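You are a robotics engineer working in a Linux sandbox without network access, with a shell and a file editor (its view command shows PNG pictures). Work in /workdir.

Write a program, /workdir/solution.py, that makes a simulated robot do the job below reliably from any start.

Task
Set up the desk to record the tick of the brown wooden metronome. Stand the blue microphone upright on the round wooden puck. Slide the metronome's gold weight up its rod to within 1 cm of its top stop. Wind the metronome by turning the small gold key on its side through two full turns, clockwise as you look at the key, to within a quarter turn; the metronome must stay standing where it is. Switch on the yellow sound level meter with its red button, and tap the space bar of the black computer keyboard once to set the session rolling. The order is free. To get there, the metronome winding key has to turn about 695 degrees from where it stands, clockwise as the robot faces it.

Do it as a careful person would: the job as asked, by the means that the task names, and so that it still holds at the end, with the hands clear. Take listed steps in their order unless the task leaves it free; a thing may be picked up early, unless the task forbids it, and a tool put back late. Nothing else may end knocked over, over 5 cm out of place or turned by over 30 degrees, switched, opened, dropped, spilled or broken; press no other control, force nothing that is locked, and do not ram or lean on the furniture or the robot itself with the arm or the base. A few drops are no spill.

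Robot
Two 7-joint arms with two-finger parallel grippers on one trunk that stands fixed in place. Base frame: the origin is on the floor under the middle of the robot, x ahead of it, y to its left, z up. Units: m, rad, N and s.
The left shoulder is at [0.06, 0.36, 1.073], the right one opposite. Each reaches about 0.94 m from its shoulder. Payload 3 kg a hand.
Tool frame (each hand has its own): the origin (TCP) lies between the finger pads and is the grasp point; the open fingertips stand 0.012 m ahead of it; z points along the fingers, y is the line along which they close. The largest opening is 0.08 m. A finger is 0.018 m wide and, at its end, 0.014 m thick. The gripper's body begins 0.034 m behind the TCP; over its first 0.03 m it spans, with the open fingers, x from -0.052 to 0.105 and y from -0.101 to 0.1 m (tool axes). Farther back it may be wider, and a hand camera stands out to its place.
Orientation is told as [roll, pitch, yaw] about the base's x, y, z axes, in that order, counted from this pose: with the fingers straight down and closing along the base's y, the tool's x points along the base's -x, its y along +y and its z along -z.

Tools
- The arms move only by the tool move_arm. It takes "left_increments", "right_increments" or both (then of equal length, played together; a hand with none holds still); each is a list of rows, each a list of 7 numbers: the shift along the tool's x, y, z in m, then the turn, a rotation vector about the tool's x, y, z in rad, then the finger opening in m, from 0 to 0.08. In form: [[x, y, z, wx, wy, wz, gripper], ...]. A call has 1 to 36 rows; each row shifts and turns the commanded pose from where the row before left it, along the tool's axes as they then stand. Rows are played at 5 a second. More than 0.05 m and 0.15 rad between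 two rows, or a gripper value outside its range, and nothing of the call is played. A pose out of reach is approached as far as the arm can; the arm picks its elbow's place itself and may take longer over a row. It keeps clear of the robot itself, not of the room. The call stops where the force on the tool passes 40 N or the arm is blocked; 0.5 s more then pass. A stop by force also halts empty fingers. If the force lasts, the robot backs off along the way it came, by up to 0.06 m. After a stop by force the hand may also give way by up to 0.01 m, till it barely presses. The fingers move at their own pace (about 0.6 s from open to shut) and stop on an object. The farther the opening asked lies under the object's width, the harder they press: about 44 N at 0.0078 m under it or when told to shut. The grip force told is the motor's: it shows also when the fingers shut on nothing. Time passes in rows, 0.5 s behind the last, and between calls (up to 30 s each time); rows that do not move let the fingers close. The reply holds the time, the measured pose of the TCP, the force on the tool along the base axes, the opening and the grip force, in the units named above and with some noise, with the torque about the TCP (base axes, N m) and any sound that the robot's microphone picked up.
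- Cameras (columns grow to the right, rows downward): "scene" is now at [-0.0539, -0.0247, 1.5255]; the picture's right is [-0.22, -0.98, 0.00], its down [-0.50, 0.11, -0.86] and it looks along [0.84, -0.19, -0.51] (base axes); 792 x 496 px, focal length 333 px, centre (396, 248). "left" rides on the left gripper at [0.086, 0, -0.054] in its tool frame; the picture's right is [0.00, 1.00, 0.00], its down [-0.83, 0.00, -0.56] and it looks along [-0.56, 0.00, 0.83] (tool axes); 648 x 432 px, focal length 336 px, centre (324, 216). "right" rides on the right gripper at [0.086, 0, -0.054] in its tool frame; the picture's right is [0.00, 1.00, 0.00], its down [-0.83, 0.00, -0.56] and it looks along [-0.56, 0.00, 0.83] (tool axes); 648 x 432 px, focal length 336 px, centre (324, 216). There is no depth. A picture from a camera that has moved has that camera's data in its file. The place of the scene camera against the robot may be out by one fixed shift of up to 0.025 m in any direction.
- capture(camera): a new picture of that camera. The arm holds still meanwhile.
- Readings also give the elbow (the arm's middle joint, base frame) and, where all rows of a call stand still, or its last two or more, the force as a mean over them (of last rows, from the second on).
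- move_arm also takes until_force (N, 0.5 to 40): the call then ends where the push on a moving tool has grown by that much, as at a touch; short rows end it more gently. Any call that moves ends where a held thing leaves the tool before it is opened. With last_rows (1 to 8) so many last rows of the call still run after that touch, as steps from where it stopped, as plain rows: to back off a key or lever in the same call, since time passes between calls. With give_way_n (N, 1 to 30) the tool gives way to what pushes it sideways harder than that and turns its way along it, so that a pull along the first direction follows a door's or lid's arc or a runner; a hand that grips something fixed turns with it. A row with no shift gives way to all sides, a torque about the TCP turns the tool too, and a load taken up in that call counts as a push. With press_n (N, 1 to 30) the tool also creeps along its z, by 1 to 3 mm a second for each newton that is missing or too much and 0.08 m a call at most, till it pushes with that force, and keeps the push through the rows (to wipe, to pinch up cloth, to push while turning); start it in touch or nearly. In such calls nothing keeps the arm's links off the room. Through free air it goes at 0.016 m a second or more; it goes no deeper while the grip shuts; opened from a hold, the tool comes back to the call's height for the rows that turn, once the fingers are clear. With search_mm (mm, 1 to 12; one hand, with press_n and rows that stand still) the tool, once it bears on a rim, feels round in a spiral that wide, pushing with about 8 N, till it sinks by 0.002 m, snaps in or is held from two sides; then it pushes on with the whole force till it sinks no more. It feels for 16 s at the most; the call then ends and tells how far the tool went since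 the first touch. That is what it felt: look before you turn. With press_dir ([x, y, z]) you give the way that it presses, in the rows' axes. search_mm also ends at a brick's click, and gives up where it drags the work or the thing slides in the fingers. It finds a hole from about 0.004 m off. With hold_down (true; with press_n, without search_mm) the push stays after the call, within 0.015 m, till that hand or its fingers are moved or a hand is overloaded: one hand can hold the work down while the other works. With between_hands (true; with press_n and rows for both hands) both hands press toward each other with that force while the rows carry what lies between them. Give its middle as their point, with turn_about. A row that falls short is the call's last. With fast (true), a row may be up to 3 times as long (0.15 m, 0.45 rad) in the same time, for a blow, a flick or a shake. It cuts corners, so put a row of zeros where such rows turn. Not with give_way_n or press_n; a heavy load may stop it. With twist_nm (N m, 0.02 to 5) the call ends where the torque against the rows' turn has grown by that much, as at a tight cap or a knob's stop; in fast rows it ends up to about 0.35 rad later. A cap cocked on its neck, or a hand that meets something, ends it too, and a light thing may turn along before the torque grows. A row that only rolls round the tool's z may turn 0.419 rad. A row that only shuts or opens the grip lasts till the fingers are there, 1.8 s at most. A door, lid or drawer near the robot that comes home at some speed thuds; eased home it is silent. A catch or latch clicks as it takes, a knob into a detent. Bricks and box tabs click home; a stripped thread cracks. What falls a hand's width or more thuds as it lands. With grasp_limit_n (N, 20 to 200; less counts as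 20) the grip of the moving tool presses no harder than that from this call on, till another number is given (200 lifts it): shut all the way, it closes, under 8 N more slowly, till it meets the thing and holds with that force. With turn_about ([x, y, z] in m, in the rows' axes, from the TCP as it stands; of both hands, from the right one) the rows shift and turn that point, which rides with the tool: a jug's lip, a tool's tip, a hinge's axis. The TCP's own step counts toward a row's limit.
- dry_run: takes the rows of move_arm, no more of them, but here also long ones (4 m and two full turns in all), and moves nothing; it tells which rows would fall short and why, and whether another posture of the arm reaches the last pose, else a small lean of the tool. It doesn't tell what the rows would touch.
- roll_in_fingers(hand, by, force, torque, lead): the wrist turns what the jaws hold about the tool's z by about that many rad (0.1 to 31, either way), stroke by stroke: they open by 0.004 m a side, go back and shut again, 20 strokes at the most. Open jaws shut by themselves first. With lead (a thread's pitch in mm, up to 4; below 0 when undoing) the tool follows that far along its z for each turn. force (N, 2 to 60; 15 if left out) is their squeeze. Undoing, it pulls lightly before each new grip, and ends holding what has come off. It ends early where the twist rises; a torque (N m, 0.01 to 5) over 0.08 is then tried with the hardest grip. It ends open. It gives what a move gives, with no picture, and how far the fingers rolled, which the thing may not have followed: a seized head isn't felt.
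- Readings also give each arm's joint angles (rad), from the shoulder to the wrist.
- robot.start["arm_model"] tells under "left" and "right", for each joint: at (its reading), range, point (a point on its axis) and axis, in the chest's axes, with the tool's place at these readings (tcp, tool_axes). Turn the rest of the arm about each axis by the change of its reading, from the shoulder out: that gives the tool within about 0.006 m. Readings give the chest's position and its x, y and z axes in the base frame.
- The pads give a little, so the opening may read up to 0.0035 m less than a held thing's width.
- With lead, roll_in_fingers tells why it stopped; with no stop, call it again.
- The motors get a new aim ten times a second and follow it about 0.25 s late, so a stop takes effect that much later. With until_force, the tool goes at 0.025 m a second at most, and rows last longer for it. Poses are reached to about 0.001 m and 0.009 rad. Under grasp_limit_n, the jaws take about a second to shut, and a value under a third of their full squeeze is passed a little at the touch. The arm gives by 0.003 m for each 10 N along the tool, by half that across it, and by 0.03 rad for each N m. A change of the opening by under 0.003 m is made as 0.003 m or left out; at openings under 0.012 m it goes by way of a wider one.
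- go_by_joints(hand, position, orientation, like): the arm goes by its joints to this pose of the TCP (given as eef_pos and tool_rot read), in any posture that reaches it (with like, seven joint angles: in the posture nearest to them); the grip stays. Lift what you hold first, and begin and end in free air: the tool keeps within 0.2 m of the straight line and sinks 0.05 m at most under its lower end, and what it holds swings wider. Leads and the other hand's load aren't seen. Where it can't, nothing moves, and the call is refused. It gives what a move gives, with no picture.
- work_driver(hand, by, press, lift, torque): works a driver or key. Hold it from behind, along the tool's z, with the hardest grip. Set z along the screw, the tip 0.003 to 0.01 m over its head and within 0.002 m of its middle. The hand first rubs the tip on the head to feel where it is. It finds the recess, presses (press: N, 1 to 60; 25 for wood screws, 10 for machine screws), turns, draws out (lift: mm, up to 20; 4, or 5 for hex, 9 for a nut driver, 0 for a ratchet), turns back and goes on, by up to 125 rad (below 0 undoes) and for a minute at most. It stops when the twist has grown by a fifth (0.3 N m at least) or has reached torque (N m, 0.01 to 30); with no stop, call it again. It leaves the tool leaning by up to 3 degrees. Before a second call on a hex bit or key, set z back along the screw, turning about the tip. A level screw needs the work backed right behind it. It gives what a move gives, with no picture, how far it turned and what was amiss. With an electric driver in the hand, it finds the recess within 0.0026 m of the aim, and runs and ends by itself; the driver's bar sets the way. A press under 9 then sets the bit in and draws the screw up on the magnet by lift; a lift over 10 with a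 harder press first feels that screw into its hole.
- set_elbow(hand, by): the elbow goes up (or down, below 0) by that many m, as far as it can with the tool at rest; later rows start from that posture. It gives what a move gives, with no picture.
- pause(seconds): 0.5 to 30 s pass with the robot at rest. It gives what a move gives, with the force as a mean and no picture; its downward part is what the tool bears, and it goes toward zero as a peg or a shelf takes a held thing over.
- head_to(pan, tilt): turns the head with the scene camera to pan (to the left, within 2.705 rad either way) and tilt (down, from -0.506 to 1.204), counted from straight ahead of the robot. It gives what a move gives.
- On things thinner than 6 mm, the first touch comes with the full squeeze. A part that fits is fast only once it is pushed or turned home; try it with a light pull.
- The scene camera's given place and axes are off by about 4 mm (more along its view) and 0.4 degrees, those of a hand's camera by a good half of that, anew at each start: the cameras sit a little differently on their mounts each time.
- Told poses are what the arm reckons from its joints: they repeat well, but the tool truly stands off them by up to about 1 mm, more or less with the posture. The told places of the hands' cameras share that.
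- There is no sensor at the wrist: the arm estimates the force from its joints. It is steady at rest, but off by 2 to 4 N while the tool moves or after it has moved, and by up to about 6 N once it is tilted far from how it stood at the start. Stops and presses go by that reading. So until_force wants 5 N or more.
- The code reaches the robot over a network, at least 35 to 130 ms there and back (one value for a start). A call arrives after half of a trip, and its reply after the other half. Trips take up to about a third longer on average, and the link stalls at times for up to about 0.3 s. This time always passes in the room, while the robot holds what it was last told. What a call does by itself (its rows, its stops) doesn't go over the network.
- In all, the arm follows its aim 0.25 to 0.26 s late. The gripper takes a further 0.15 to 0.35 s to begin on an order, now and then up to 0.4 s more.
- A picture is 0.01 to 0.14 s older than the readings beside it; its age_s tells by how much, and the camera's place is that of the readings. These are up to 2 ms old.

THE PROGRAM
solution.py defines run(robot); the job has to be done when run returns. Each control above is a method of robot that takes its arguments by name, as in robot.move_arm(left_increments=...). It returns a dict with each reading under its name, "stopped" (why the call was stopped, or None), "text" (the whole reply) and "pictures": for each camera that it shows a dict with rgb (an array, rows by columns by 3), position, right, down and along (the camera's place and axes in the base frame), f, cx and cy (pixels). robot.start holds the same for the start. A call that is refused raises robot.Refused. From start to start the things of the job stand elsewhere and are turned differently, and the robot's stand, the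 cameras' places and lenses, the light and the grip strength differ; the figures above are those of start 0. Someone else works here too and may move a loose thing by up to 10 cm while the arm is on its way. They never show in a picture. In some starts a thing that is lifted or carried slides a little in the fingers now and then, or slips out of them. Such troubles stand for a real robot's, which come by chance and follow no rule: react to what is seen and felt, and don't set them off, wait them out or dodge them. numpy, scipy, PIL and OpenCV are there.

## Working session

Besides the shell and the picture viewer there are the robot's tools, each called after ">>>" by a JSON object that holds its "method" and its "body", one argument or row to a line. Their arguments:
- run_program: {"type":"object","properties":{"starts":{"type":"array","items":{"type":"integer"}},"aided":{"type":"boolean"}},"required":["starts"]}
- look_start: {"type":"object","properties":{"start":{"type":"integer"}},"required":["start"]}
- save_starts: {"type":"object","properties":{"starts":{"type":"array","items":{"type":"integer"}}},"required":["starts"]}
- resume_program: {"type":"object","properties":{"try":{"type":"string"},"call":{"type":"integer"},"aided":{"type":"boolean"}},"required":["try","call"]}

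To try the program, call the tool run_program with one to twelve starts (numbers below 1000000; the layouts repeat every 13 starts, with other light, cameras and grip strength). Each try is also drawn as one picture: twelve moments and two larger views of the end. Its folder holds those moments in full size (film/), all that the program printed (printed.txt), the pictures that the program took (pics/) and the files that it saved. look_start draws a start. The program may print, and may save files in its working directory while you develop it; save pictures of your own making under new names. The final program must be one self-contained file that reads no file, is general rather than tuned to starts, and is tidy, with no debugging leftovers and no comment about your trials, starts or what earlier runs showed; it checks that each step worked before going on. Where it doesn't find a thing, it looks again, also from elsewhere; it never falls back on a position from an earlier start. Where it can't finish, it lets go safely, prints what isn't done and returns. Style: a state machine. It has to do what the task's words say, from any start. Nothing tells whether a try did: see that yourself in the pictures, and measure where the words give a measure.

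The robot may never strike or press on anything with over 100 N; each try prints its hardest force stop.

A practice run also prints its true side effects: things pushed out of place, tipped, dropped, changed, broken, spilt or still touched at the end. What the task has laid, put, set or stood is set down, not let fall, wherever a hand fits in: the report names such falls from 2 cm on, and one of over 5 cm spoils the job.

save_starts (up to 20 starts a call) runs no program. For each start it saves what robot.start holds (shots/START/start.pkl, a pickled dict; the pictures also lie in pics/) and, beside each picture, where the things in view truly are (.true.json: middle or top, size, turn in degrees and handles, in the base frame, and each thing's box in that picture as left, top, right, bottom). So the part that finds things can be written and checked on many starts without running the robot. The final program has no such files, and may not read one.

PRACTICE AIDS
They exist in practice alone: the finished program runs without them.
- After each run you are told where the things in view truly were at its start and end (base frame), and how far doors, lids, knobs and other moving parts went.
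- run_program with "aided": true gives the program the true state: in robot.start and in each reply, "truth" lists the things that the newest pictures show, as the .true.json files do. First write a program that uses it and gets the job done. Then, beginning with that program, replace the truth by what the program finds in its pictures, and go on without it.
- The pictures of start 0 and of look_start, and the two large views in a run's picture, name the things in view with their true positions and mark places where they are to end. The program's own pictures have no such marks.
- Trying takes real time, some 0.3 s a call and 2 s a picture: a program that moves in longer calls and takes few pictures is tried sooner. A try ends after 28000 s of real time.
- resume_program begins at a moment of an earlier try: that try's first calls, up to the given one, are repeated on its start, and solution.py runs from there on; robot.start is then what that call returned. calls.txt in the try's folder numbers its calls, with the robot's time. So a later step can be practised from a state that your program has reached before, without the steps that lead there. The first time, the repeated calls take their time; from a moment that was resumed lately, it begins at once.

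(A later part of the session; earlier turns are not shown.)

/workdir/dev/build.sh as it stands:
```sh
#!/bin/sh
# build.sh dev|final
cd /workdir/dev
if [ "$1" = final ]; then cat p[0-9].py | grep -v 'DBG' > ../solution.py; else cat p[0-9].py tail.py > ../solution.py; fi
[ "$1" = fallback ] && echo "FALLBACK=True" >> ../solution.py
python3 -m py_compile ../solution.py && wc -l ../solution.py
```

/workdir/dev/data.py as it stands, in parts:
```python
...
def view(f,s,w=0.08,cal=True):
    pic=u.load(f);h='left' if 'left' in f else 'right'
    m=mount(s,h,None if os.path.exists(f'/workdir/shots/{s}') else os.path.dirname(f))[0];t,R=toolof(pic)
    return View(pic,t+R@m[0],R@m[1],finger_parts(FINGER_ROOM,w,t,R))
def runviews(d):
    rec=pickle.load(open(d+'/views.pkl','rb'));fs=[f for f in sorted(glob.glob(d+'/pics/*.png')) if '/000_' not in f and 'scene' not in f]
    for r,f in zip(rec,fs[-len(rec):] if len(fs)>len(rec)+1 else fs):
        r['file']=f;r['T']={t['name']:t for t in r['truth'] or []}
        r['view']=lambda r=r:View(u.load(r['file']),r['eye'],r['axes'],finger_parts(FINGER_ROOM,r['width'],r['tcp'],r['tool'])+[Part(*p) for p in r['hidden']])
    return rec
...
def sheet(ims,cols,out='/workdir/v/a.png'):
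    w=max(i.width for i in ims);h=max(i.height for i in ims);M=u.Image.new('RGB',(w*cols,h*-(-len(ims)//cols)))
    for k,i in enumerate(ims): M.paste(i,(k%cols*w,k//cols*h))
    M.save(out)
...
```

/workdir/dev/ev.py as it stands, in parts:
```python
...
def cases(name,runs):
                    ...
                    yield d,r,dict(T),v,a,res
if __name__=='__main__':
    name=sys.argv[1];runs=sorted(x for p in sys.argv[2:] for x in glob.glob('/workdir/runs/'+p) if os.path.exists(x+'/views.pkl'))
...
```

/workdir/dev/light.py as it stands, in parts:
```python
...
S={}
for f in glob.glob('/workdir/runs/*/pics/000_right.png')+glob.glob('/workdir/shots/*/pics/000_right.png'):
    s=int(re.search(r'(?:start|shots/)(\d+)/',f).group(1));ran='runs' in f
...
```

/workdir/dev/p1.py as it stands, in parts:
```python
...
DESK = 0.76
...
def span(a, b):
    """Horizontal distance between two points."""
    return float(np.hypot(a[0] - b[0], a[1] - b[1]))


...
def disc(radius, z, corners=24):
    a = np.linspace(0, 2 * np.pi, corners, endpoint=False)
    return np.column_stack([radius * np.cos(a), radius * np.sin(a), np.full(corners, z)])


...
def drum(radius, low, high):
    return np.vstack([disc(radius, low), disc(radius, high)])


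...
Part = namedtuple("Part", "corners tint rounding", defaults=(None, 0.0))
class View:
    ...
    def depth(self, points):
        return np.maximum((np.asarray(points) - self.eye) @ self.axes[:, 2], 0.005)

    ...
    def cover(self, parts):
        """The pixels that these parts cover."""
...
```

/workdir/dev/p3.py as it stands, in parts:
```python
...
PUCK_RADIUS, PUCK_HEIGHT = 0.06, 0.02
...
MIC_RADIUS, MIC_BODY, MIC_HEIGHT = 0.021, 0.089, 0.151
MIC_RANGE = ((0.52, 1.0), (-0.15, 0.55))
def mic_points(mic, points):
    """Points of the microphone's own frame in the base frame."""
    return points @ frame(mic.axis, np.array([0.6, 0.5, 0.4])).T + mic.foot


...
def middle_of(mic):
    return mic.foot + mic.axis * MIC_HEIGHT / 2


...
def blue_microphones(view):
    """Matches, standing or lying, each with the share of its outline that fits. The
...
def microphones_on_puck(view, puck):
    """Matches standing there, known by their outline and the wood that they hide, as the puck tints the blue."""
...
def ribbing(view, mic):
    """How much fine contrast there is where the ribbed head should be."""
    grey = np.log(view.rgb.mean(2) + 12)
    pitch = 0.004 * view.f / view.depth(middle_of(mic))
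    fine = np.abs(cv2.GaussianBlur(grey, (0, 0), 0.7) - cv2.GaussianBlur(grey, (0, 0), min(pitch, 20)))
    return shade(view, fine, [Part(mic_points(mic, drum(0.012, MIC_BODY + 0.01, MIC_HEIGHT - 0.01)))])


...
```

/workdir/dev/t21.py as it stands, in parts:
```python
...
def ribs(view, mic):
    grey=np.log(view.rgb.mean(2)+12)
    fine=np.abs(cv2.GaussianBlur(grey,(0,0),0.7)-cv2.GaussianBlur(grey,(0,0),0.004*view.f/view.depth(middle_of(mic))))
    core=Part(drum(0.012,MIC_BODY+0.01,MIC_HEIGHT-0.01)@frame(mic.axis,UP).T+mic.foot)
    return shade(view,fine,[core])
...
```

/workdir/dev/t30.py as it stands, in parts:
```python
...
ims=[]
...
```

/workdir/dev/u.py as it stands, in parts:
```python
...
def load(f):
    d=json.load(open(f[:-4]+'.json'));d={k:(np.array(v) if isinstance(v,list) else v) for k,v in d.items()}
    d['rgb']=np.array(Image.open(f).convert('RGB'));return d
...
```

>>> {"method": "save_starts", "body": {
  "starts": [2120,2121,2122,2123,2124,2125,2126,2127,2128,2129,2130,2131,2132,2133,2134,2135,2136,2137,2138,2139]
}}

```text
shots/2120: start.pkl, pics/000_scene.true.json, pics/000_right.true.json, pics/000_left.true.json
shots/2121: start.pkl, pics/000_scene.true.json, pics/000_right.true.json, pics/000_left.true.json
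shots/2122: start.pkl, pics/000_scene.true.json, pics/000_right.true.json, pics/000_left.true.json
shots/2123: start.pkl, pics/000_scene.true.json, pics/000_right.true.json, pics/000_left.true.json
shots/2124: start.pkl, pics/000_scene.true.json, pics/000_right.true.json, pics/000_left.true.json
shots/2125: start.pkl, pics/000_scene.true.json, pics/000_right.true.json, pics/000_left.true.json
shots/2126: start.pkl, pics/000_scene.true.json, pics/000_right.true.json, pics/000_left.true.json
shots/2127: start.pkl, pics/000_scene.true.json, pics/000_right.true.json, pics/000_left.true.json
shots/2128: start.pkl, pics/000_scene.true.json, pics/000_right.true.json, pics/000_left.true.json
shots/2129: start.pkl, pics/000_scene.true.json, pics/000_right.true.json, pics/000_left.true.json
shots/2130: start.pkl, pics/000_scene.true.json, pics/000_right.true.json, pics/000_left.true.json
shots/2131: start.pkl, pics/000_scene.true.json, pics/000_right.true.json, pics/000_left.true.json
shots/2132: start.pkl, pics/000_scene.true.json, pics/000_right.true.json, pics/000_left.true.json
shots/2133: start.pkl, pics/000_scene.true.json, pics/000_right.true.json, pics/000_left.true.json
shots/2134: start.pkl, pics/000_scene.true.json, pics/000_right.true.json, pics/000_left.true.json
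shots/2135: start.pkl, pics/000_scene.true.json, pics/000_right.true.json, pics/000_left.true.json
shots/2136: start.pkl, pics/000_scene.true.json, pics/000_right.true.json, pics/000_left.true.json
shots/2137: start.pkl, pics/000_scene.true.json, pics/000_right.true.json, pics/000_left.true.json
shots/2138: start.pkl, pics/000_scene.true.json, pics/000_right.true.json, pics/000_left.true.json
shots/2139: start.pkl, pics/000_scene.true.json, pics/000_right.true.json, pics/000_left.true.json
```

```bash
cd /workdir/dev && python3 light.py
```

```text
206
R med 2094:39 1301*:41 2079:43 2041:44 2017:45 | med 65.0 | 2025:107 2047:108 2019:109 2099:112 2127:113 1306*:129
R clip  | med 0.08 | 2007:1 21:2 2099:2 10*:3 2127:3 1306*:5
R cast 2127:1.01 2089:1.09 111*:1.09 2034:1.10 215*:1.11 | med 1.3 | 2*:1.48 11*:1.51 25:1.53 2110:1.54 7*:1.58 1307*:1.63
R grain  | med 12.22 | 2112:22 16:22 14:23 2131:23 1302*:25 2091:26
L med 2083:31 2031:34 29:35 2120:36 42*:39 | med 63.17 | 19:98 218*:98 111*:99 2035:99 2114:104 2062:109
L clip  | med 0.11 | 218*:5 2062:6 49*:6 2048:6 111*:7 2114:10
L cast 2102:0.90 2064:0.97 2119:1.00 2121:1.02 2127:1.08 | med 1.29 | 2012:1.46 11*:1.46 2035:1.51 2122:1.51 1307*:1.55 2061:1.57
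L grain  | med 12.59 | 2054:20 29:21 14:21 2076:21 2095:21 2063:23
```

```bash
cd /workdir/dev && ./build.sh dev && cat sl.sh
```

```text
1334 ../solution.py
#!/bin/sh
# sl.sh RUN pattern count : compact log
grep -A$3 -m1 "$2" /workdir/runs/$1/log.txt | grep -v "ERR.*[0-9. ]\] $" | sed -E "s/np.float64//g; s/([0-9]\.[0-9]{3})[0-9]+/\1/g; s/array//g; s/Microphone//; s/, \(' rest puck.*//; s/ +/ /g; s/ \[\]$//" | cut -c1-${4:-190}
```

>>> {"method": "run_program", "body": {
  "starts": [2127,2114,2083,2102,2094,2061],
  "aided": true
}}

```text
start 2127: the program ran to its end; ended at 252 s after 124 calls; force stops 0; side effects: none; picture: runs/037_start2127/film.png
truly, at the start (base frame, m): ribbon microphone middle [0.628, 0.367, 0.835], turned -175.0 degrees; record rest puck middle [0.77, 0.08, 0.77], turned -90.0 degrees; metronome weight middle [0.65, -0.23, 0.902], slid to 0.04 (shut 0.0, open 0.075); metronome winding key middle [0.579, -0.28, 0.79], turned to 25.0 degrees (shut 0.0, open 360.0); level meter power button middle [0.782, -0.09, 0.791], slid to -0.0 (shut 0.0, open 0.003); space bar middle [0.588, 0.18, 0.784], slid to -0.0 (shut 0.0, open 0.004); metronome rod middle [0.65, -0.23, 0.877], turned to 0.0 degrees (shut 0.0, open 22.0); metronome middle [0.65, -0.269, 0.86], turned 180.0 degrees; studio headphones middle [1.031, 0.221, 0.979], turned -98.0 degrees; f five key middle [0.687, 0.177, 0.784], slid to -0.0 (shut 0.0, open 0.004); seven key middle [0.662, 0.168, 0.784], slid to -0.0 (shut 0.0, open 0.004); six key middle [0.663, 0.186, 0.784], slid to -0.0 (shut 0.0, open 0.004); f six key middle [0.687, 0.158, 0.784], slid to -0.0 (shut 0.0, open 0.004); eight key middle [0.662, 0.149, 0.784], slid to -0.0 (shut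 0.0, open 0.004); y key middle [0.644, 0.177, 0.784], slid to -0.0 (shut 0.0, open 0.004); five key middle [0.663, 0.205, 0.784], slid to -0.0 (shut 0.0, open 0.004)
truly, at the end (base frame, m): ribbon microphone middle [0.77, 0.08, 0.855], turned 163.0 degrees; record rest puck middle [0.77, 0.08, 0.77], turned -90.0 degrees; metronome weight middle [0.649, -0.225, 0.933], slid to 0.0714 (shut 0.0, open 0.075); metronome winding key middle [0.579, -0.276, 0.79], turned to 730.3 degrees (shut 0.0, open 360.0); level meter power button middle [0.782, -0.09, 0.791], slid to -0.0 (shut 0.0, open 0.003); space bar middle [0.588, 0.18, 0.784], slid to -0.0 (shut 0.0, open 0.004); metronome rod middle [0.649, -0.225, 0.877], turned to 0.0 degrees (shut 0.0, open 22.0); metronome middle [0.65, -0.264, 0.86], turned -179.0 degrees; control key middle [0.589, 0.297, 0.784], slid to -0.0 (shut 0.0, open 0.004); system key middle [0.589, 0.274, 0.784], slid to -0.0 (shut 0.0, open 0.004); shift key middle [0.608, 0.288, 0.784], slid to -0.0 (shut 0.0, open 0.004); alt key middle [0.589, 0.25, 0.784], slid to -0.0 (shut 0.0, open 0.004); caps key middle [0.627, 0.292, 0.784], slid to -0.0 (shut 0.0, open 0.004); z key middle [0.607, 0.257, 0.784], slid to -0.0 (shut 0.0, open 0.004); a key middle [0.626, 0.266, 0.784], slid to -0.0 (shut 0.0, open 0.004); tab key middle [0.645, 0.294, 0.784], slid to -0.0 (shut 0.0, open 0.004)
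truly, parts that move: metronome weight slides from 0 (shut) to 75 (open) mm: 40 at the start, 40 to 71.7 on the way, 71.4 at the end; metronome winding key turns from 0 (shut) to 360 (open) degrees: 25 at the start, 25 to 730.3 on the way, 730.3 at the end; level meter power button slides from 0 (shut) to 3 (open) mm: -0 at the start, -0 to -0 on the way, -0 at the end; space bar slides from 0 (shut) to 4 (open) mm: -0 at the start, -0 to -0 on the way, -0 at the end; metronome rod turns from 0 (shut) to 22 (open) degrees: 0 at the start, -0.2 to 0.1 on the way, 0 at the end; f five key slides from 0 (shut) to 4 (open) mm: -0 at the start, -0 to -0 on the way, -0 at the end; seven key slides from 0 (shut) to 4 (open) mm: -0 at the start, -0 to -0 on the way, -0 at the end; six key slides from 0 (shut) to 4 (open) mm: -0 at the start, -0 to -0 on the way, -0 at the end
The desk is set up.

start 2114: the program ran to its end; ended at 314 s after 169 calls; force stops 0; side effects: none; picture: runs/037_start2114/film.png
truly, at the start (base frame, m): ribbon microphone middle [0.628, 0.367, 0.835], turned -175.0 degrees; record rest puck middle [0.77, 0.08, 0.77], turned -90.0 degrees; metronome weight middle [0.65, -0.23, 0.902], slid to 0.04 (shut 0.0, open 0.075); metronome winding key middle [0.579, -0.28, 0.79], turned to 25.0 degrees (shut 0.0, open 360.0); level meter power button middle [0.782, -0.09, 0.791], slid to -0.0 (shut 0.0, open 0.003); space bar middle [0.588, 0.18, 0.784], slid to -0.0 (shut 0.0, open 0.004); metronome rod middle [0.65, -0.23, 0.877], turned to 0.0 degrees (shut 0.0, open 22.0); metronome middle [0.65, -0.269, 0.86], turned 180.0 degrees; r key middle [0.644, 0.215, 0.784], slid to -0.0 (shut 0.0, open 0.004); four key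 middle [0.663, 0.224, 0.784], slid to -0.0 (shut 0.0, open 0.004); e key middle [0.645, 0.233, 0.784], slid to -0.0 (shut 0.0, open 0.004); five key middle [0.663, 0.205, 0.784], slid to -0.0 (shut 0.0, open 0.004); three key middle [0.663, 0.242, 0.784], slid to -0.0 (shut 0.0, open 0.004); t key middle [0.644, 0.196, 0.784], slid to -0.0 (shut 0.0, open 0.004); d key middle [0.626, 0.229, 0.784], slid to -0.0 (shut 0.0, open 0.004); f key middle [0.626, 0.21, 0.784], slid to -0.0 (shut 0.0, open 0.004)
truly, at the end (base frame, m): ribbon microphone middle [0.771, 0.081, 0.855], turned 163.0 degrees; record rest puck middle [0.77, 0.08, 0.77], turned -90.0 degrees; metronome weight middle [0.652, -0.226, 0.934], slid to 0.0723 (shut 0.0, open 0.075); metronome winding key middle [0.581, -0.276, 0.79], turned to 728.7 degrees (shut 0.0, open 360.0); level meter power button middle [0.782, -0.09, 0.791], slid to -0.0 (shut 0.0, open 0.003); space bar middle [0.588, 0.18, 0.784], slid to -0.0 (shut 0.0, open 0.004); metronome rod middle [0.652, -0.226, 0.877], turned to 0.0 degrees (shut 0.0, open 22.0); metronome middle [0.652, -0.265, 0.86], turned -180.0 degrees; control key middle [0.589, 0.297, 0.784], slid to -0.0 (shut 0.0, open 0.004); system key middle [0.589, 0.274, 0.784], slid to -0.0 (shut 0.0, open 0.004); shift key middle [0.608, 0.288, 0.784], slid to -0.0 (shut 0.0, open 0.004); alt key middle [0.589, 0.25, 0.784], slid to -0.0 (shut 0.0, open 0.004); caps key middle [0.627, 0.292, 0.784], slid to -0.0 (shut 0.0, open 0.004); z key middle [0.607, 0.257, 0.784], slid to -0.0 (shut 0.0, open 0.004); a key middle [0.626, 0.266, 0.784], slid to -0.0 (shut 0.0, open 0.004); tab key middle [0.645, 0.294, 0.784], slid to -0.0 (shut 0.0, open 0.004)
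truly, parts that move: metronome weight slides from 0 (shut) to 75 (open) mm: 40 at the start, 40 to 72.7 on the way, 72.3 at the end; metronome winding key turns from 0 (shut) to 360 (open) degrees: 25 at the start, 24.9 to 728.7 on the way, 728.7 at the end; level meter power button slides from 0 (shut) to 3 (open) mm: -0 at the start, -0 to -0 on the way, -0 at the end; space bar slides from 0 (shut) to 4 (open) mm: -0 at the start, -0 to -0 on the way, -0 at the end; metronome rod turns from 0 (shut) to 22 (open) degrees: 0 at the start, -0.1 to 0.6 on the way, 0 at the end; r key slides from 0 (shut) to 4 (open) mm: -0 at the start, -0 to -0 on the way, -0 at the end; four key slides from 0 (shut) to 4 (open) mm: -0 at the start, -0 to -0 on the way, -0 at the end; e key slides from 0 (shut) to 4 (open) mm: -0 at the start, -0 to -0 on the way, -0 at the end
Setback in standing the microphone on the puck: the microphone is nowhere to be seen
Setback in standing the microphone on the puck: the left hand was stopped in row 5 (left hand): the held thing left the tool; the commanded pose is now the measured one
Setback in standing the microphone on the puck: the microphone is nowhere to be seen
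The desk is set up.

start 2083: the program ran to its end; ended at 249 s after 122 calls; force stops 0; side effects: none; picture: runs/037_start2083/film.png
truly, at the start (base frame, m): ribbon microphone middle [0.893, 0.325, 0.835], turned 82.0 degrees; record rest puck middle [0.87, 0.08, 0.77], turned -90.0 degrees; metronome weight middle [0.75, -0.23, 0.902], slid to 0.04 (shut 0.0, open 0.075); metronome winding key middle [0.679, -0.28, 0.79], turned to 25.0 degrees (shut 0.0, open 360.0); level meter power button middle [0.882, -0.09, 0.791], slid to -0.0 (shut 0.0, open 0.003); space bar middle [0.688, 0.18, 0.784], slid to -0.0 (shut 0.0, open 0.004); pop filter middle [0.619, 0.753, 1.114], turned to 0.0 degrees (shut 0.0, open 50.0); vocal microphone middle [0.701, 0.775, 1.1], turned -90.0 degrees; metronome rod middle [0.75, -0.23, 0.877], turned to 0.0 degrees (shut 0.0, open 22.0); left shield wing middle [0.591, 0.955, 1.044], turned to 0.0 degrees (shut 0.0, open 45.0); piano volume knob middle [0.348, 0.851, 0.741], turned to 135.0 degrees (shut 0.0, open 270.0); metronome middle [0.75, -0.269, 0.86], turned 180.0 degrees; b seven piano key middle [0.296, 0.833, 0.724], slid to -0.0 (shut 0.0, open 0.01); c eight piano key middle [0.317, 0.842, 0.724], slid to -0.0 (shut 0.0, open 0.01); a seven piano key middle [0.271, 0.834, 0.724], slid to -0.0 (shut 0.0, open 0.01); a sharp seven piano key middle [0.285, 0.867, 0.734], slid to -0.0 (shut 0.0, open 0.01)
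truly, at the end (base frame, m): ribbon microphone middle [0.87, 0.08, 0.855], turned 65.0 degrees; record rest puck middle [0.87, 0.08, 0.77], turned -90.0 degrees; metronome weight middle [0.775, -0.224, 0.929], slid to 0.0711 (shut 0.0, open 0.075); metronome winding key middle [0.678, -0.282, 0.79], turned to 730.0 degrees (shut 0.0, open 360.0); level meter power button middle [0.882, -0.09, 0.791], slid to -0.0 (shut 0.0, open 0.003); space bar middle [0.688, 0.18, 0.784], slid to -0.0 (shut 0.0, open 0.004); metronome rod middle [0.762, -0.226, 0.875], turned to -13.3 degrees (shut 0.0, open 22.0); control key middle [0.689, 0.297, 0.784], slid to -0.0 (shut 0.0, open 0.004); system key middle [0.689, 0.274, 0.784], slid to -0.0 (shut 0.0, open 0.004); alt key middle [0.689, 0.25, 0.784], slid to -0.0 (shut 0.0, open 0.004); shift key middle [0.708, 0.288, 0.784], slid to -0.0 (shut 0.0, open 0.004); z key middle [0.707, 0.257, 0.784], slid to -0.0 (shut 0.0, open 0.004); metronome middle [0.748, -0.266, 0.86], turned -175.0 degrees; x key middle [0.707, 0.238, 0.784], slid to -0.0 (shut 0.0, open 0.004); caps key middle [0.727, 0.292, 0.784], slid to -0.0 (shut 0.0, open 0.004); a key middle [0.726, 0.266, 0.784], slid to -0.0 (shut 0.0, open 0.004)
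truly, parts that move: metronome weight slides from 0 (shut) to 75 (open) mm: 40 at the start, 39.9 to 72.4 on the way, 71.1 at the end; metronome winding key turns from 0 (shut) to 360 (open) degrees: 25 at the start, 25 to 730 on the way, 730 at the end; level meter power button slides from 0 (shut) to 3 (open) mm: -0 at the start, -0 to -0 on the way, -0 at the end; space bar slides from 0 (shut) to 4 (open) mm: -0 at the start, -0 to -0 on the way, -0 at the end; pop filter turns from 0 (shut) to 50 (open) degrees: 0 at the start, 0 to 0 on the way, 0 at the end; metronome rod turns from 0 (shut) to 22 (open) degrees: 0 at the start, -24 to 24 on the way, -13.3 at the end; left shield wing turns from 0 (shut) to 45 (open) degrees: 0 at the start, 0 to 0 on the way, 0 at the end; piano volume knob turns from 0 (shut) to 270 (open) degrees: 135 at the start, 135 to 135 on the way, 135 at the end
The desk is set up.

start 2102: the program ran to its end; ended at 246 s after 122 calls; force stops 0; side effects: none; picture: runs/037_start2102/film.png
truly, at the start (base frame, m): ribbon microphone middle [0.8, 0.211, 0.835], turned -93.0 degrees; record rest puck middle [0.82, 0.03, 0.77], turned -90.0 degrees; metronome weight middle [0.7, -0.28, 0.902], slid to 0.04 (shut 0.0, open 0.075); metronome winding key middle [0.629, -0.33, 0.79], turned to 25.0 degrees (shut 0.0, open 360.0); level meter power button middle [0.832, -0.14, 0.791], slid to -0.0 (shut 0.0, open 0.003); space bar middle [0.638, 0.13, 0.784], slid to -0.0 (shut 0.0, open 0.004); pop filter middle [0.569, 0.703, 1.114], turned to 0.0 degrees (shut 0.0, open 50.0); vocal microphone middle [0.651, 0.725, 1.1], turned -90.0 degrees; metronome rod middle [0.7, -0.28, 0.877], turned to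 0.0 degrees (shut 0.0, open 22.0); metronome middle [0.7, -0.319, 0.86], turned 180.0 degrees; left shield wing middle [0.541, 0.906, 1.044], turned to 0.0 degrees (shut 0.0, open 45.0); right shield wing middle [0.792, 0.638, 1.022], turned to 0.0 degrees (shut 0.0, open 45.0); keypad enter key middle [0.643, -0.152, 0.784], slid to -0.0 (shut 0.0, open 0.004); keypad plus key middle [0.68, -0.153, 0.784], slid to -0.0 (shut 0.0, open 0.004); keypad period key middle [0.634, -0.134, 0.784], slid to -0.0 (shut 0.0, open 0.004); keypad three key middle [0.653, -0.134, 0.784], slid to -0.0 (shut 0.0, open 0.004)
truly, at the end (base frame, m): ribbon microphone middle [0.822, 0.031, 0.855], turned -104.0 degrees; record rest puck middle [0.82, 0.03, 0.77], turned -90.0 degrees; metronome weight middle [0.699, -0.275, 0.934], slid to 0.0722 (shut 0.0, open 0.075); metronome winding key middle [0.631, -0.328, 0.79], turned to 727.7 degrees (shut 0.0, open 360.0); level meter power button middle [0.832, -0.14, 0.791], slid to -0.0 (shut 0.0, open 0.003); space bar middle [0.638, 0.13, 0.784], slid to -0.0 (shut 0.0, open 0.004); metronome rod middle [0.699, -0.276, 0.877], turned to 0.0 degrees (shut 0.0, open 22.0); control key middle [0.639, 0.247, 0.784], slid to -0.0 (shut 0.0, open 0.004); metronome middle [0.701, -0.315, 0.86], turned -178.0 degrees; system key middle [0.639, 0.224, 0.784], slid to -0.0 (shut 0.0, open 0.004); shift key middle [0.658, 0.238, 0.784], slid to -0.0 (shut 0.0, open 0.004); alt key middle [0.639, 0.201, 0.784], slid to -0.0 (shut 0.0, open 0.004); caps key middle [0.677, 0.242, 0.784], slid to -0.0 (shut 0.0, open 0.004); z key middle [0.657, 0.207, 0.784], slid to -0.0 (shut 0.0, open 0.004); a key middle [0.676, 0.216, 0.784], slid to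 -0.0 (shut 0.0, open 0.004); tab key middle [0.695, 0.244, 0.784], slid to -0.0 (shut 0.0, open 0.004)
truly, parts that move: metronome weight slides from 0 (shut) to 75 (open) mm: 40 at the start, 40 to 72.5 on the way, 72.2 at the end; metronome winding key turns from 0 (shut) to 360 (open) degrees: 25 at the start, 24.1 to 727.7 on the way, 727.7 at the end; level meter power button slides from 0 (shut) to 3 (open) mm: -0 at the start, -0 to -0 on the way, -0 at the end; space bar slides from 0 (shut) to 4 (open) mm: -0 at the start, -0 to -0 on the way, -0 at the end; pop filter turns from 0 (shut) to 50 (open) degrees: 0 at the start, 0 to 0 on the way, 0 at the end; metronome rod turns from 0 (shut) to 22 (open) degrees: 0 at the start, -0.3 to 0.6 on the way, 0 at the end; left shield wing turns from 0 (shut) to 45 (open) degrees: 0 at the start, 0 to 0 on the way, 0 at the end; right shield wing turns from 0 (shut) to 45 (open) degrees: 0 at the start, 0 to 0 on the way, 0 at the end
The desk is set up.

start 2094: the program ran to its end; ended at 247 s after 123 calls; force stops 0; side effects: none; picture: runs/037_start2094/film.png
truly, at the start (base frame, m): ribbon microphone middle [0.896, 0.307, 0.835], turned 137.0 degrees; record rest puck middle [0.898, 0.084, 0.77], turned 72.0 degrees; metronome weight middle [0.75, -0.23, 0.902], slid to 0.04 (shut 0.0, open 0.075); metronome winding key middle [0.679, -0.28, 0.79], turned to 25.0 degrees (shut 0.0, open 360.0); level meter power button middle [0.882, -0.09, 0.791], slid to -0.0 (shut 0.0, open 0.003); space bar middle [0.688, 0.18, 0.784], slid to -0.0 (shut 0.0, open 0.004); alt key middle [0.689, 0.25, 0.784], slid to -0.0 (shut 0.0, open 0.004); system key middle [0.689, 0.274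, 0.784], slid to -0.0 (shut 0.0, open 0.004); control key middle [0.689, 0.297, 0.784], slid to -0.0 (shut 0.0, open 0.004); x key middle [0.707, 0.238, 0.784], slid to -0.0 (shut 0.0, open 0.004); c key middle [0.707, 0.22, 0.784], slid to -0.0 (shut 0.0, open 0.004); z key middle [0.707, 0.257, 0.784], slid to -0.0 (shut 0.0, open 0.004); v key middle [0.707, 0.201, 0.784], slid to -0.0 (shut 0.0, open 0.004); shift key middle [0.708, 0.288, 0.784], slid to -0.0 (shut 0.0, open 0.004); b key middle [0.706, 0.182, 0.784], slid to -0.0 (shut 0.0, open 0.004); n key middle [0.706, 0.164, 0.784], slid to -0.0 (shut 0.0, open 0.004)
truly, at the end (base frame, m): ribbon microphone middle [0.901, 0.083, 0.855], turned 123.0 degrees; record rest puck middle [0.898, 0.084, 0.77], turned 72.0 degrees; metronome weight middle [0.747, -0.226, 0.933], slid to 0.0711 (shut 0.0, open 0.075); metronome winding key middle [0.679, -0.279, 0.79], turned to 729.1 degrees (shut 0.0, open 360.0); level meter power button middle [0.882, -0.09, 0.791], slid to -0.0 (shut 0.0, open 0.003); space bar middle [0.688, 0.18, 0.784], slid to -0.0 (shut 0.0, open 0.004); metronome rod middle [0.747, -0.227, 0.877], turned to 0.0 degrees (shut 0.0, open 22.0); control key middle [0.689, 0.297, 0.784], slid to -0.0 (shut 0.0, open 0.004); system key middle [0.689, 0.274, 0.784], slid to -0.0 (shut 0.0, open 0.004); alt key middle [0.689, 0.25, 0.784], slid to -0.0 (shut 0.0, open 0.004); shift key middle [0.708, 0.288, 0.784], slid to -0.0 (shut 0.0, open 0.004); z key middle [0.707, 0.257, 0.784], slid to -0.0 (shut 0.0, open 0.004); metronome middle [0.749, -0.266, 0.86], turned -178.0 degrees; x key middle [0.707, 0.238, 0.784], slid to -0.0 (shut 0.0, open 0.004); caps key middle [0.727, 0.292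, 0.784], slid to -0.0 (shut 0.0, open 0.004); a key middle [0.726, 0.266, 0.784], slid to -0.0 (shut 0.0, open 0.004)
truly, parts that move: metronome weight slides from 0 (shut) to 75 (open) mm: 40 at the start, 40 to 71.4 on the way, 71.1 at the end; metronome winding key turns from 0 (shut) to 360 (open) degrees: 25 at the start, 24.4 to 729.1 on the way, 729.1 at the end; level meter power button slides from 0 (shut) to 3 (open) mm: -0 at the start, -0 to -0 on the way, -0 at the end; space bar slides from 0 (shut) to 4 (open) mm: -0 at the start, -0 to -0 on the way, -0 at the end; alt key slides from 0 (shut) to 4 (open) mm: -0 at the start, -0 to -0 on the way, -0 at the end; system key slides from 0 (shut) to 4 (open) mm: -0 at the start, -0 to -0 on the way, -0 at the end; control key slides from 0 (shut) to 4 (open) mm: -0 at the start, -0 to -0 on the way, -0 at the end; x key slides from 0 (shut) to 4 (open) mm: -0 at the start, -0 to -0 on the way, -0 at the end
The desk is set up.

start 2061: the program ran to its end; ended at 240 s after 122 calls; force stops 0; side effects: none; picture: runs/037_start2061/film.png
truly, at the start (base frame, m): ribbon microphone middle [0.79, 0.388, 0.835], turned 78.0 degrees; record rest puck middle [0.77, 0.08, 0.77], turned -90.0 degrees; metronome weight middle [0.65, -0.23, 0.902], slid to 0.04 (shut 0.0, open 0.075); metronome winding key middle [0.579, -0.28, 0.79], turned to 25.0 degrees (shut 0.0, open 360.0); level meter power button middle [0.782, -0.09, 0.791], slid to -0.0 (shut 0.0, open 0.003); space bar middle [0.588, 0.18, 0.784], slid to -0.0 (shut 0.0, open 0.004); b key middle [0.606, 0.182, 0.784], slid to -0.0 (shut 0.0, open 0.004); n key middle [0.606, 0.164, 0.784], slid to -0.0 (shut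 0.0, open 0.004); v key middle [0.607, 0.201, 0.784], slid to -0.0 (shut 0.0, open 0.004); m key middle [0.606, 0.145, 0.784], slid to -0.0 (shut 0.0, open 0.004); c key middle [0.607, 0.22, 0.784], slid to -0.0 (shut 0.0, open 0.004); h key middle [0.625, 0.173, 0.784], slid to -0.0 (shut 0.0, open 0.004); g key middle [0.625, 0.192, 0.784], slid to -0.0 (shut 0.0, open 0.004); metronome rod middle [0.65, -0.23, 0.877], turned to 0.0 degrees (shut 0.0, open 22.0); j key middle [0.625, 0.154, 0.784], slid to -0.0 (shut 0.0, open 0.004); f key middle [0.626, 0.21, 0.784], slid to -0.0 (shut 0.0, open 0.004)
truly, at the end (base frame, m): ribbon microphone middle [0.771, 0.081, 0.856], turned 55.0 degrees; record rest puck middle [0.77, 0.08, 0.77], turned -90.0 degrees; metronome weight middle [0.648, -0.226, 0.934], slid to 0.072 (shut 0.0, open 0.075); metronome winding key middle [0.579, -0.278, 0.79], turned to 730.5 degrees (shut 0.0, open 360.0); level meter power button middle [0.782, -0.09, 0.791], slid to -0.0 (shut 0.0, open 0.003); space bar middle [0.588, 0.18, 0.784], slid to -0.0 (shut 0.0, open 0.004); metronome rod middle [0.648, -0.226, 0.877], turned to 0.0 degrees (shut 0.0, open 22.0); metronome middle [0.649, -0.265, 0.86], turned -179.0 degrees; control key middle [0.589, 0.297, 0.784], slid to -0.0 (shut 0.0, open 0.004); system key middle [0.589, 0.274, 0.784], slid to -0.0 (shut 0.0, open 0.004); shift key middle [0.608, 0.288, 0.784], slid to -0.0 (shut 0.0, open 0.004); alt key middle [0.589, 0.25, 0.784], slid to -0.0 (shut 0.0, open 0.004); caps key middle [0.627, 0.292, 0.784], slid to -0.0 (shut 0.0, open 0.004); z key middle [0.607, 0.257, 0.784], slid to -0.0 (shut 0.0, open 0.004); a key middle [0.626, 0.266, 0.784], slid to -0.0 (shut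 0.0, open 0.004); tab key middle [0.645, 0.294, 0.784], slid to -0.0 (shut 0.0, open 0.004)
truly, parts that move: metronome weight slides from 0 (shut) to 75 (open) mm: 40 at the start, 39.9 to 72.2 on the way, 72 at the end; metronome winding key turns from 0 (shut) to 360 (open) degrees: 25 at the start, 25 to 730.5 on the way, 730.5 at the end; level meter power button slides from 0 (shut) to 3 (open) mm: -0 at the start, -0 to -0 on the way, -0 at the end; space bar slides from 0 (shut) to 4 (open) mm: -0 at the start, -0 to -0 on the way, -0 at the end; b key slides from 0 (shut) to 4 (open) mm: -0 at the start, -0 to -0 on the way, -0 at the end; n key slides from 0 (shut) to 4 (open) mm: -0 at the start, -0 to -0 on the way, -0 at the end; v key slides from 0 (shut) to 4 (open) mm: -0 at the start, -0 to -0 on the way, -0 at the end; m key slides from 0 (shut) to 4 (open) mm: -0 at the start, -0 to -0 on the way, -0 at the end
The desk is set up.
```

```bash
cd /workdir/dev && python3 - <<'EOF'
from data import *
rec=runviews('/workdir/runs/037_start2083')
print([(i,r['state'][:9],r['T'].get('metronome rod',{}).get('now')) for i,r in enumerate(rec) if r['side']=='right'])
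EOF
./sl.sh 037_start2083 "STATE raise_weight" 14 210; echo; grep -c BAD ../runs/037_*/log.txt; python3 - <<'EOF'
import sys;sys.path.insert(0,'/workdir/dev')
from data import *
rec=runviews('/workdir/runs/037_start2114');ims=[]
for i,r in enumerate(rec):
    for n,a,res in r['finds']:
        if n=='find_microphone':
            print(i,res is not None,r['T'].get('ribbon microphone',{}).get('centre'),r['T'].get('ribbon microphone',{}).get('tilt'),end=' | ')
            if res is None: ims.append(u.Image.fromarray(np.uint8(r['view']().rgb)).resize((324,216)))
sheet(ims[:12],4)
EOF
```

```text
[(0, 'approach_', 0.0), (1, 'approach_', None), (2, 'press_but', None), (3, 'approach_', 0.0), (4, 'approach_', 0.0), (5, 'leave_wei', -0.2), (6, 'approach_', -0.2), (7, 'approach_', -0.2), (8, 'measure_k', -0.2), (9, 'measure_k', -0.2), (10, 'measure_k', -13.6), (11, 'measure_k', 22.1), (12, 'measure_k', 0.6), (13, 'measure_k', 13.7), (14, 'measure_k', -5.6), (15, 'measure_k', 22.8), (16, 'measure_k', -19.7), (17, 'measure_k', 11.9)]
STATE raise_weight wound 0.0
 t 44.5 right [0.750, -0.190, 0.923] [-0.002, 1.117, 1.578] F [-4.0, 1.7, -0.2] w 0.033 q [0.42, 1.09, 0.16, 0.92, -1.07, 1.82, -0.93]
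 t 46.9 right [0.749, -0.221, 0.907] [-0.002, 1.119, 1.578] F [-4.3, 1.3, -0.5] w 0.033 q [0.37, 1.03, 0.16, 1.06, -1.07, 1.74, -0.88]
 t 49.5 right [0.749, -0.221, 0.907] [0.0, 1.119, 1.58] F [-4.5, 1.3, -0.4] w 0.019 q [0.37, 1.03, 0.16, 1.06, -1.07, 1.74, -0.88]
 t 52.2 right [0.750, -0.221, 0.940] [0.003, 1.117, 1.593] F [-4.2, 0.8, -0.6] w 0.019 q [0.37, 0.98, 0.15, 1.08, -1.07, 1.76, -0.92]
STATE leave_weight wound 0.0
 t 54.0 right [0.750, -0.221, 0.940] [0.003, 1.117, 1.592] F [-3.9, 1.0, -1.1] w 0.034 q [0.37, 0.98, 0.15, 1.08, -1.07, 1.76, -0.92]
 t 55.6 right [0.749, -0.189, 0.955] [0.003, 1.117, 1.592] F [-3.5, 1.8, 0.4] w 0.034 q [0.42, 1.03, 0.15, 0.94, -1.06, 1.83, -0.96]
 t 57.5 right [0.714, -0.155, 0.937] [-0.003, 1.33, 2.014] F [-5.1, -0.8, -1.0] w 0.034 q [0.48, 0.78, 0.15, 1.52, -1.38, 1.58, -0.81]
 LOOK 5 right 0.78 [('ome weight', [0.75, -0.229, 0.934], 0.072), ('inding key', [0.68, -0.28, 0.79], 25.0), ('wer button', [0.882, -0.09, 0.791], -0.0)]
 FIND find_weight (([ 0.750, -0.280, 0.760, 0.017]), (0.003), (0.131)) {'covered': 0.911, 'share': 0.937} 0.1
STATE clear_hands wound 0.0
 t 59.0 right [0.712, -0.154, 0.936] [-0.004, 1.33, 2.012] F [-3.2, -0.5, -0.7] w 0.034 q [0.48, 0.78, 0.15, 1.53, -1.38, 1.58, -0.81]
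 t 64.2 right [0.520, -0.270, 1.140] [0.007, 0.0, 0.003] F [-0.6, 1.6, 0.4] w 0.079 q [0.02, -0.28, 0.15, 2.2, 0.05, 1.23, 0.14]

../runs/037_start2061/log.txt:0
../runs/037_start2083/log.txt:0
../runs/037_start2094/log.txt:1
../runs/037_start2102/log.txt:0
../runs/037_start2114/log.txt:11
../runs/037_start2127/log.txt:1
20 False [0.628, 0.367, 0.835] 0 | 21 False [0.628, 0.367, 0.835] 0 | 22 False [0.628, 0.367, 0.835] 0 | 23 False [0.628, 0.367, 0.835] 0 | 26 False [0.628, 0.367, 0.835] 0 | 27 True [0.628, 0.367, 0.835] 0 | 28 True [0.628, 0.367, 0.835] 0 | 29 True [0.628, 0.367, 0.835] 0 | 30 True [0.628, 0.367, 0.835] 0 | 31 True [0.628, 0.367, 0.835] 0 | 34 False [0.629, 0.365, 0.836] 0 | 35 False [0.629, 0.365, 0.836] 0 | 36 False [0.629, 0.365, 0.836] 0 | 37 False [0.629, 0.365, 0.836] 0 | 40 False [0.629, 0.365, 0.836] 0 | 41 True [0.629, 0.365, 0.836] 0 | 42 True [0.629, 0.365, 0.836] 0 | 43 True [0.629, 0.365, 0.836] 0 | 44 True [0.629, 0.365, 0.836] 0 | 53 True [0.771, 0.081, 0.855] 0 | 
```

View /workdir/v/a.png

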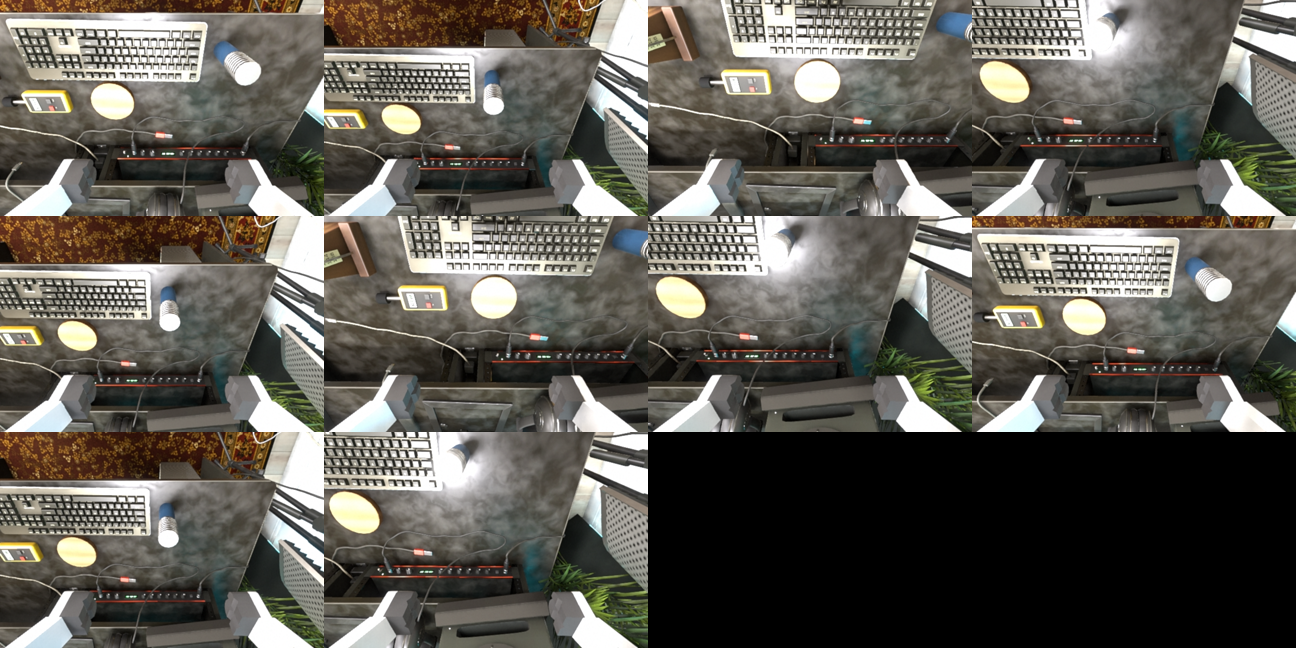

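```bash
cd /workdir/dev && ./sl.sh 037_start2083 "STATE turn_key" 8 150 | cut -c1-110; grep "ERR find_key" ../runs/037_start2083/log.txt | head -4; grep -h BAD ../runs/037_start2094/log.txt ../runs/037_start2127/log.txt; python3 - <<'EOF'
from data import *
rec=runviews('/workdir/runs/037_start2114')
for i in (20,21,26,27,37):
    v=rec[i]['view']()
    print(i,[(m.foot.round(3).tolist(),round(m.axis[2]),round(s,2),round(ribbing(v,m),3)) for m,s in blue_microphones(v)][:4])
EOF
cat t18.py | head -30
```

```text
STATE turn_key wound 0.0
 t 83.3 right [0.643, -0.281, 0.789] [1.572, 0.434, -1.545] F [-2.5, -0.5, -1.6] w 0.011 q [-0.92, 1.18, 0.83,
 t 85.3 right [0.666, -0.281, 0.789] [1.564, 0.435, -1.55] F [-4.0, -0.5, 0.0] w 0.011 q [-0.9, 1.19, 0.84, 2.
 t 87.6 right [0.666, -0.281, 0.789] [1.567, 0.435, -1.549] F [-3.9, -0.7, -0.4] w 0.003 q [-0.9, 1.19, 0.83, 
 t 93.9 right [0.666, -0.281, 0.789] [-1.571, -0.867, 1.604] F [-2.2, -0.2, -3.0] w 0.003 q [-1.14, 1.5, 0.97,
 t 95.5 right [0.666, -0.281, 0.789] [-1.571, -0.867, 1.604] F [-2.1, -0.6, -2.9] w 0.011 q [-1.14, 1.5, 0.97,
 t 97.3 right [0.629, -0.281, 0.790] [-1.569, -0.867, 1.593] F [-2.0, 0.0, -1.8] w 0.011 q [-1.2, 1.48, 0.94, 
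STATE measure_key wound 204.9
 t 101.2 right [0.63, -0.282, 0.788] [-1.578, 0.962, 1.595] F [-2.6, -0.3, -1.5] w 0.011 q [-0.93, 1.17, 0.81,
   ERR find_key [   0.7    1.2   -0.5   -4.9 -113.7] 
   ERR find_key [ 1.6  0.6 -0.5 17.7 -3.8] 
   ERR find_key [  1.5   1.5  -0.5  18.1 -26.2] 
   ERR find_key [ 1.4  0.9 -0.5 12.9 -5.8] 
   ERR find_puck None BAD
   ERR find_key [   0.8    1.5    0.4   -8.5 -203.8] BAD
20 [([0.628, 0.367, 0.76], 1, np.float64(0.9), 0.051), ([0.624, 0.36, 0.78], 1, np.float64(0.77), 0.044), ([0.806, 0.675, 0.781], 0, np.float64(0.49), 0.0), ([0.628, 0.367, 0.76], 1, np.float64(0.89), 0.051)]
21 [([0.628, 0.366, 0.76], 1, np.float64(0.88), 0.053), ([0.618, 0.366, 0.78], 1, np.float64(0.72), 0.051), ([0.628, 0.366, 0.76], 1, np.float64(0.85), 0.054), ([0.618, 0.366, 0.78], 1, np.float64(0.68), 0.051)]
26 [([0.629, 0.367, 0.76], 1, np.float64(0.89), 0.049), ([0.62, 0.367, 0.78], 1, np.float64(0.76), 0.045), ([0.629, 0.367, 0.76], 1, np.float64(0.87), 0.049), ([0.62, 0.367, 0.78], 1, np.float64(0.72), 0.045)]
27 [([0.629, 0.366, 0.76], 1, np.float64(0.85), 0.0), ([0.626, 0.353, 0.78], 1, np.float64(0.97), 0.0), ([0.625, 0.347, 0.781], 0, np.float64(0.75), 0.0), ([0.639, 0.404, 0.781], 0, np.float64(0.57), 0.185)]
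37 [([0.629, 0.365, 0.76], 1, np.float64(0.9), 0.054), ([0.621, 0.364, 0.78], 1, np.float64(0.77), 0.049), ([0.629, 0.365, 0.76], 1, np.float64(0.86), 0.054), ([0.621, 0.364, 0.78], 1, np.float64(0.73), 0.049)]
from data import *
import ev,time,sys
for name in ('find_microphone','confirm_microphone'):
  for d,r,T,v,a,res in ev.cases(name,sorted(x for p in sys.argv[1:] for x in glob.glob('/workdir/runs/'+p) if os.path.exists(x+'/views.pkl'))):
    puck=np.array(T['record rest puck']['centre'])+[0,0,.01];DBG.clear();t0=time.time();m=find_microphone(v,puck)
    e=m and ((middle_of(m)-T['ribbon microphone']['centre'])*1e3).round(1)
    if m is None or np.abs(e).max()>4: print(d[14:],r['file'][-12:-9],r['state'][:10],e,m and m.axis[2],{k:np.round(x,2) for k,x in DBG.items()},round(time.time()-t0,1))
```

```bash
cd /workdir/dev && cat > t32.py <<'EOF'
from data import *
import ev
from multiprocessing import Pool
def rib2(view, mic):
    grey = np.log(view.rgb.mean(2) + 12)
    pitch = 0.004 * view.f / view.depth(middle_of(mic))
    fine = np.abs(cv2.GaussianBlur(grey, (0, 0), 0.7) - cv2.GaussianBlur(grey, (0, 0), min(pitch, 20)))
    side = view.cover([Part(mic_points(mic, drum(0.014, MIC_BODY + 0.01, MIC_HEIGHT - 0.01)))]) & view.free
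    side &= ~view.cover([Part(mic_points(mic, disc(MIC_RADIUS, MIC_HEIGHT)))])
    return float(fine[side].sum() / max(side.sum(), 1)),int(side.sum())
def job(d):
    out=[]
    for name in ('find_microphone','confirm_microphone'):
      for d,r,T,v,a,res in ev.cases(name,[d]):
        if 'ribbon microphone' not in r['T'] or 'record rest puck' not in T: continue
        puck=np.array(T['record rest puck']['centre'])+[0,0,.01];c=np.array(T['ribbon microphone']['centre'])
        for kind,ms in(('p',microphones_on_puck(v,puck)),('b',blue_microphones(v))):
          for m,s in ms:
            if all(lo<x<hi for x,(lo,hi) in zip(middle_of(m),MIC_RANGE)) and (m.axis[2]<.5 or (span(m.foot,puck)<PUCK_RADIUS)==(m.foot[2]>DESK)):
                out.append((d[14:]+'/'+r['file'][-12:-9],kind,float(np.linalg.norm(middle_of(m)-c)),float(s),ribbing(v,m),*rib2(v,m)))
    return out
if __name__=='__main__':
    ds=[d for d in sorted(glob.glob('/workdir/runs/*')) if os.path.exists(d+'/views.pkl')]
    R=sum(Pool(2).map(job,ds[::-1],1),[]);pickle.dump(R,open('/tmp/ribs.pkl','wb'));print(len(R),len({r[0] for r in R}))
EOF
OMP_NUM_THREADS=1 timeout 560 python3 t32.py; python3 - <<'EOF'
import pickle,numpy as np
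R=pickle.load(open('/tmp/ribs.pkl','rb'));V={}
for r in R: V.setdefault(r[0],[]).append(r)
def ev(gate):
    res={'ok':0,'none':0,'bad':[]}
    for k,rs in V.items():
        g=[r for r in rs if gate(r)]
        if not g: res['none']+=1
        else:
            b=max(g,key=lambda r:r[3])
            if b[2]<.008: res['ok']+=1
            else: res['bad'].append((k,b[1],*np.round(b[2:],2).tolist()))
    return res
print('old',ev(lambda r:r[4]>.06))
for t in(.06,.08,.1): print('new',t,ev(lambda r:r[5]>t));
print('new|score',ev(lambda r:r[5]>.08 or r[1]=='b' and r[3]>.8))
T=np.array([r[3:] for r in R if r[2]<.008]);F=np.array([r[3:] for r in R if r[2]>.06])
print(len(T),np.percentile(T,[0,1,5,50],axis=0).round(2).tolist());print(len(F),np.percentile(F,[50,90,99,100],axis=0).round(2).tolist())
EOF
```

```text
810 242
old {'ok': 231, 'none': 9, 'bad': [('037_start2114/126', 'b', 0.07, 0.57, 0.19, 0.18, 1491.0), ('011_start11/067', 'p', 0.01, 0.77, 0.18, 0.18, 301.0)]}
new 0.06 {'ok': 230, 'none': 10, 'bad': [('037_start2114/126', 'b', 0.07, 0.57, 0.19, 0.18, 1491.0), ('011_start11/067', 'p', 0.01, 0.77, 0.18, 0.18, 301.0)]}
new 0.08 {'ok': 229, 'none': 11, 'bad': [('037_start2114/126', 'b', 0.07, 0.57, 0.19, 0.18, 1491.0), ('011_start11/067', 'p', 0.01, 0.77, 0.18, 0.18, 301.0)]}
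new 0.1 {'ok': 223, 'none': 17, 'bad': [('037_start2114/126', 'b', 0.07, 0.57, 0.19, 0.18, 1491.0), ('011_start11/067', 'p', 0.01, 0.77, 0.18, 0.18, 301.0)]}
new|score {'ok': 238, 'none': 3, 'bad': [('011_start11/067', 'p', 0.01, 0.77, 0.18, 0.18, 301.0)]}
583 [[0.54, 0.0, 0.0, 0.0], [0.66, 0.0, 0.0, 0.0], [0.7, 0.08, 0.04, 488.0], [0.83, 0.23, 0.27, 841.0]]
196 [[0.59, 0.08, 0.07, 505.0], [0.67, 0.24, 0.23, 1822.5], [0.75, 0.34, 0.34, 3649.35], [0.79, 0.36, 0.36, 5406.0]]
```

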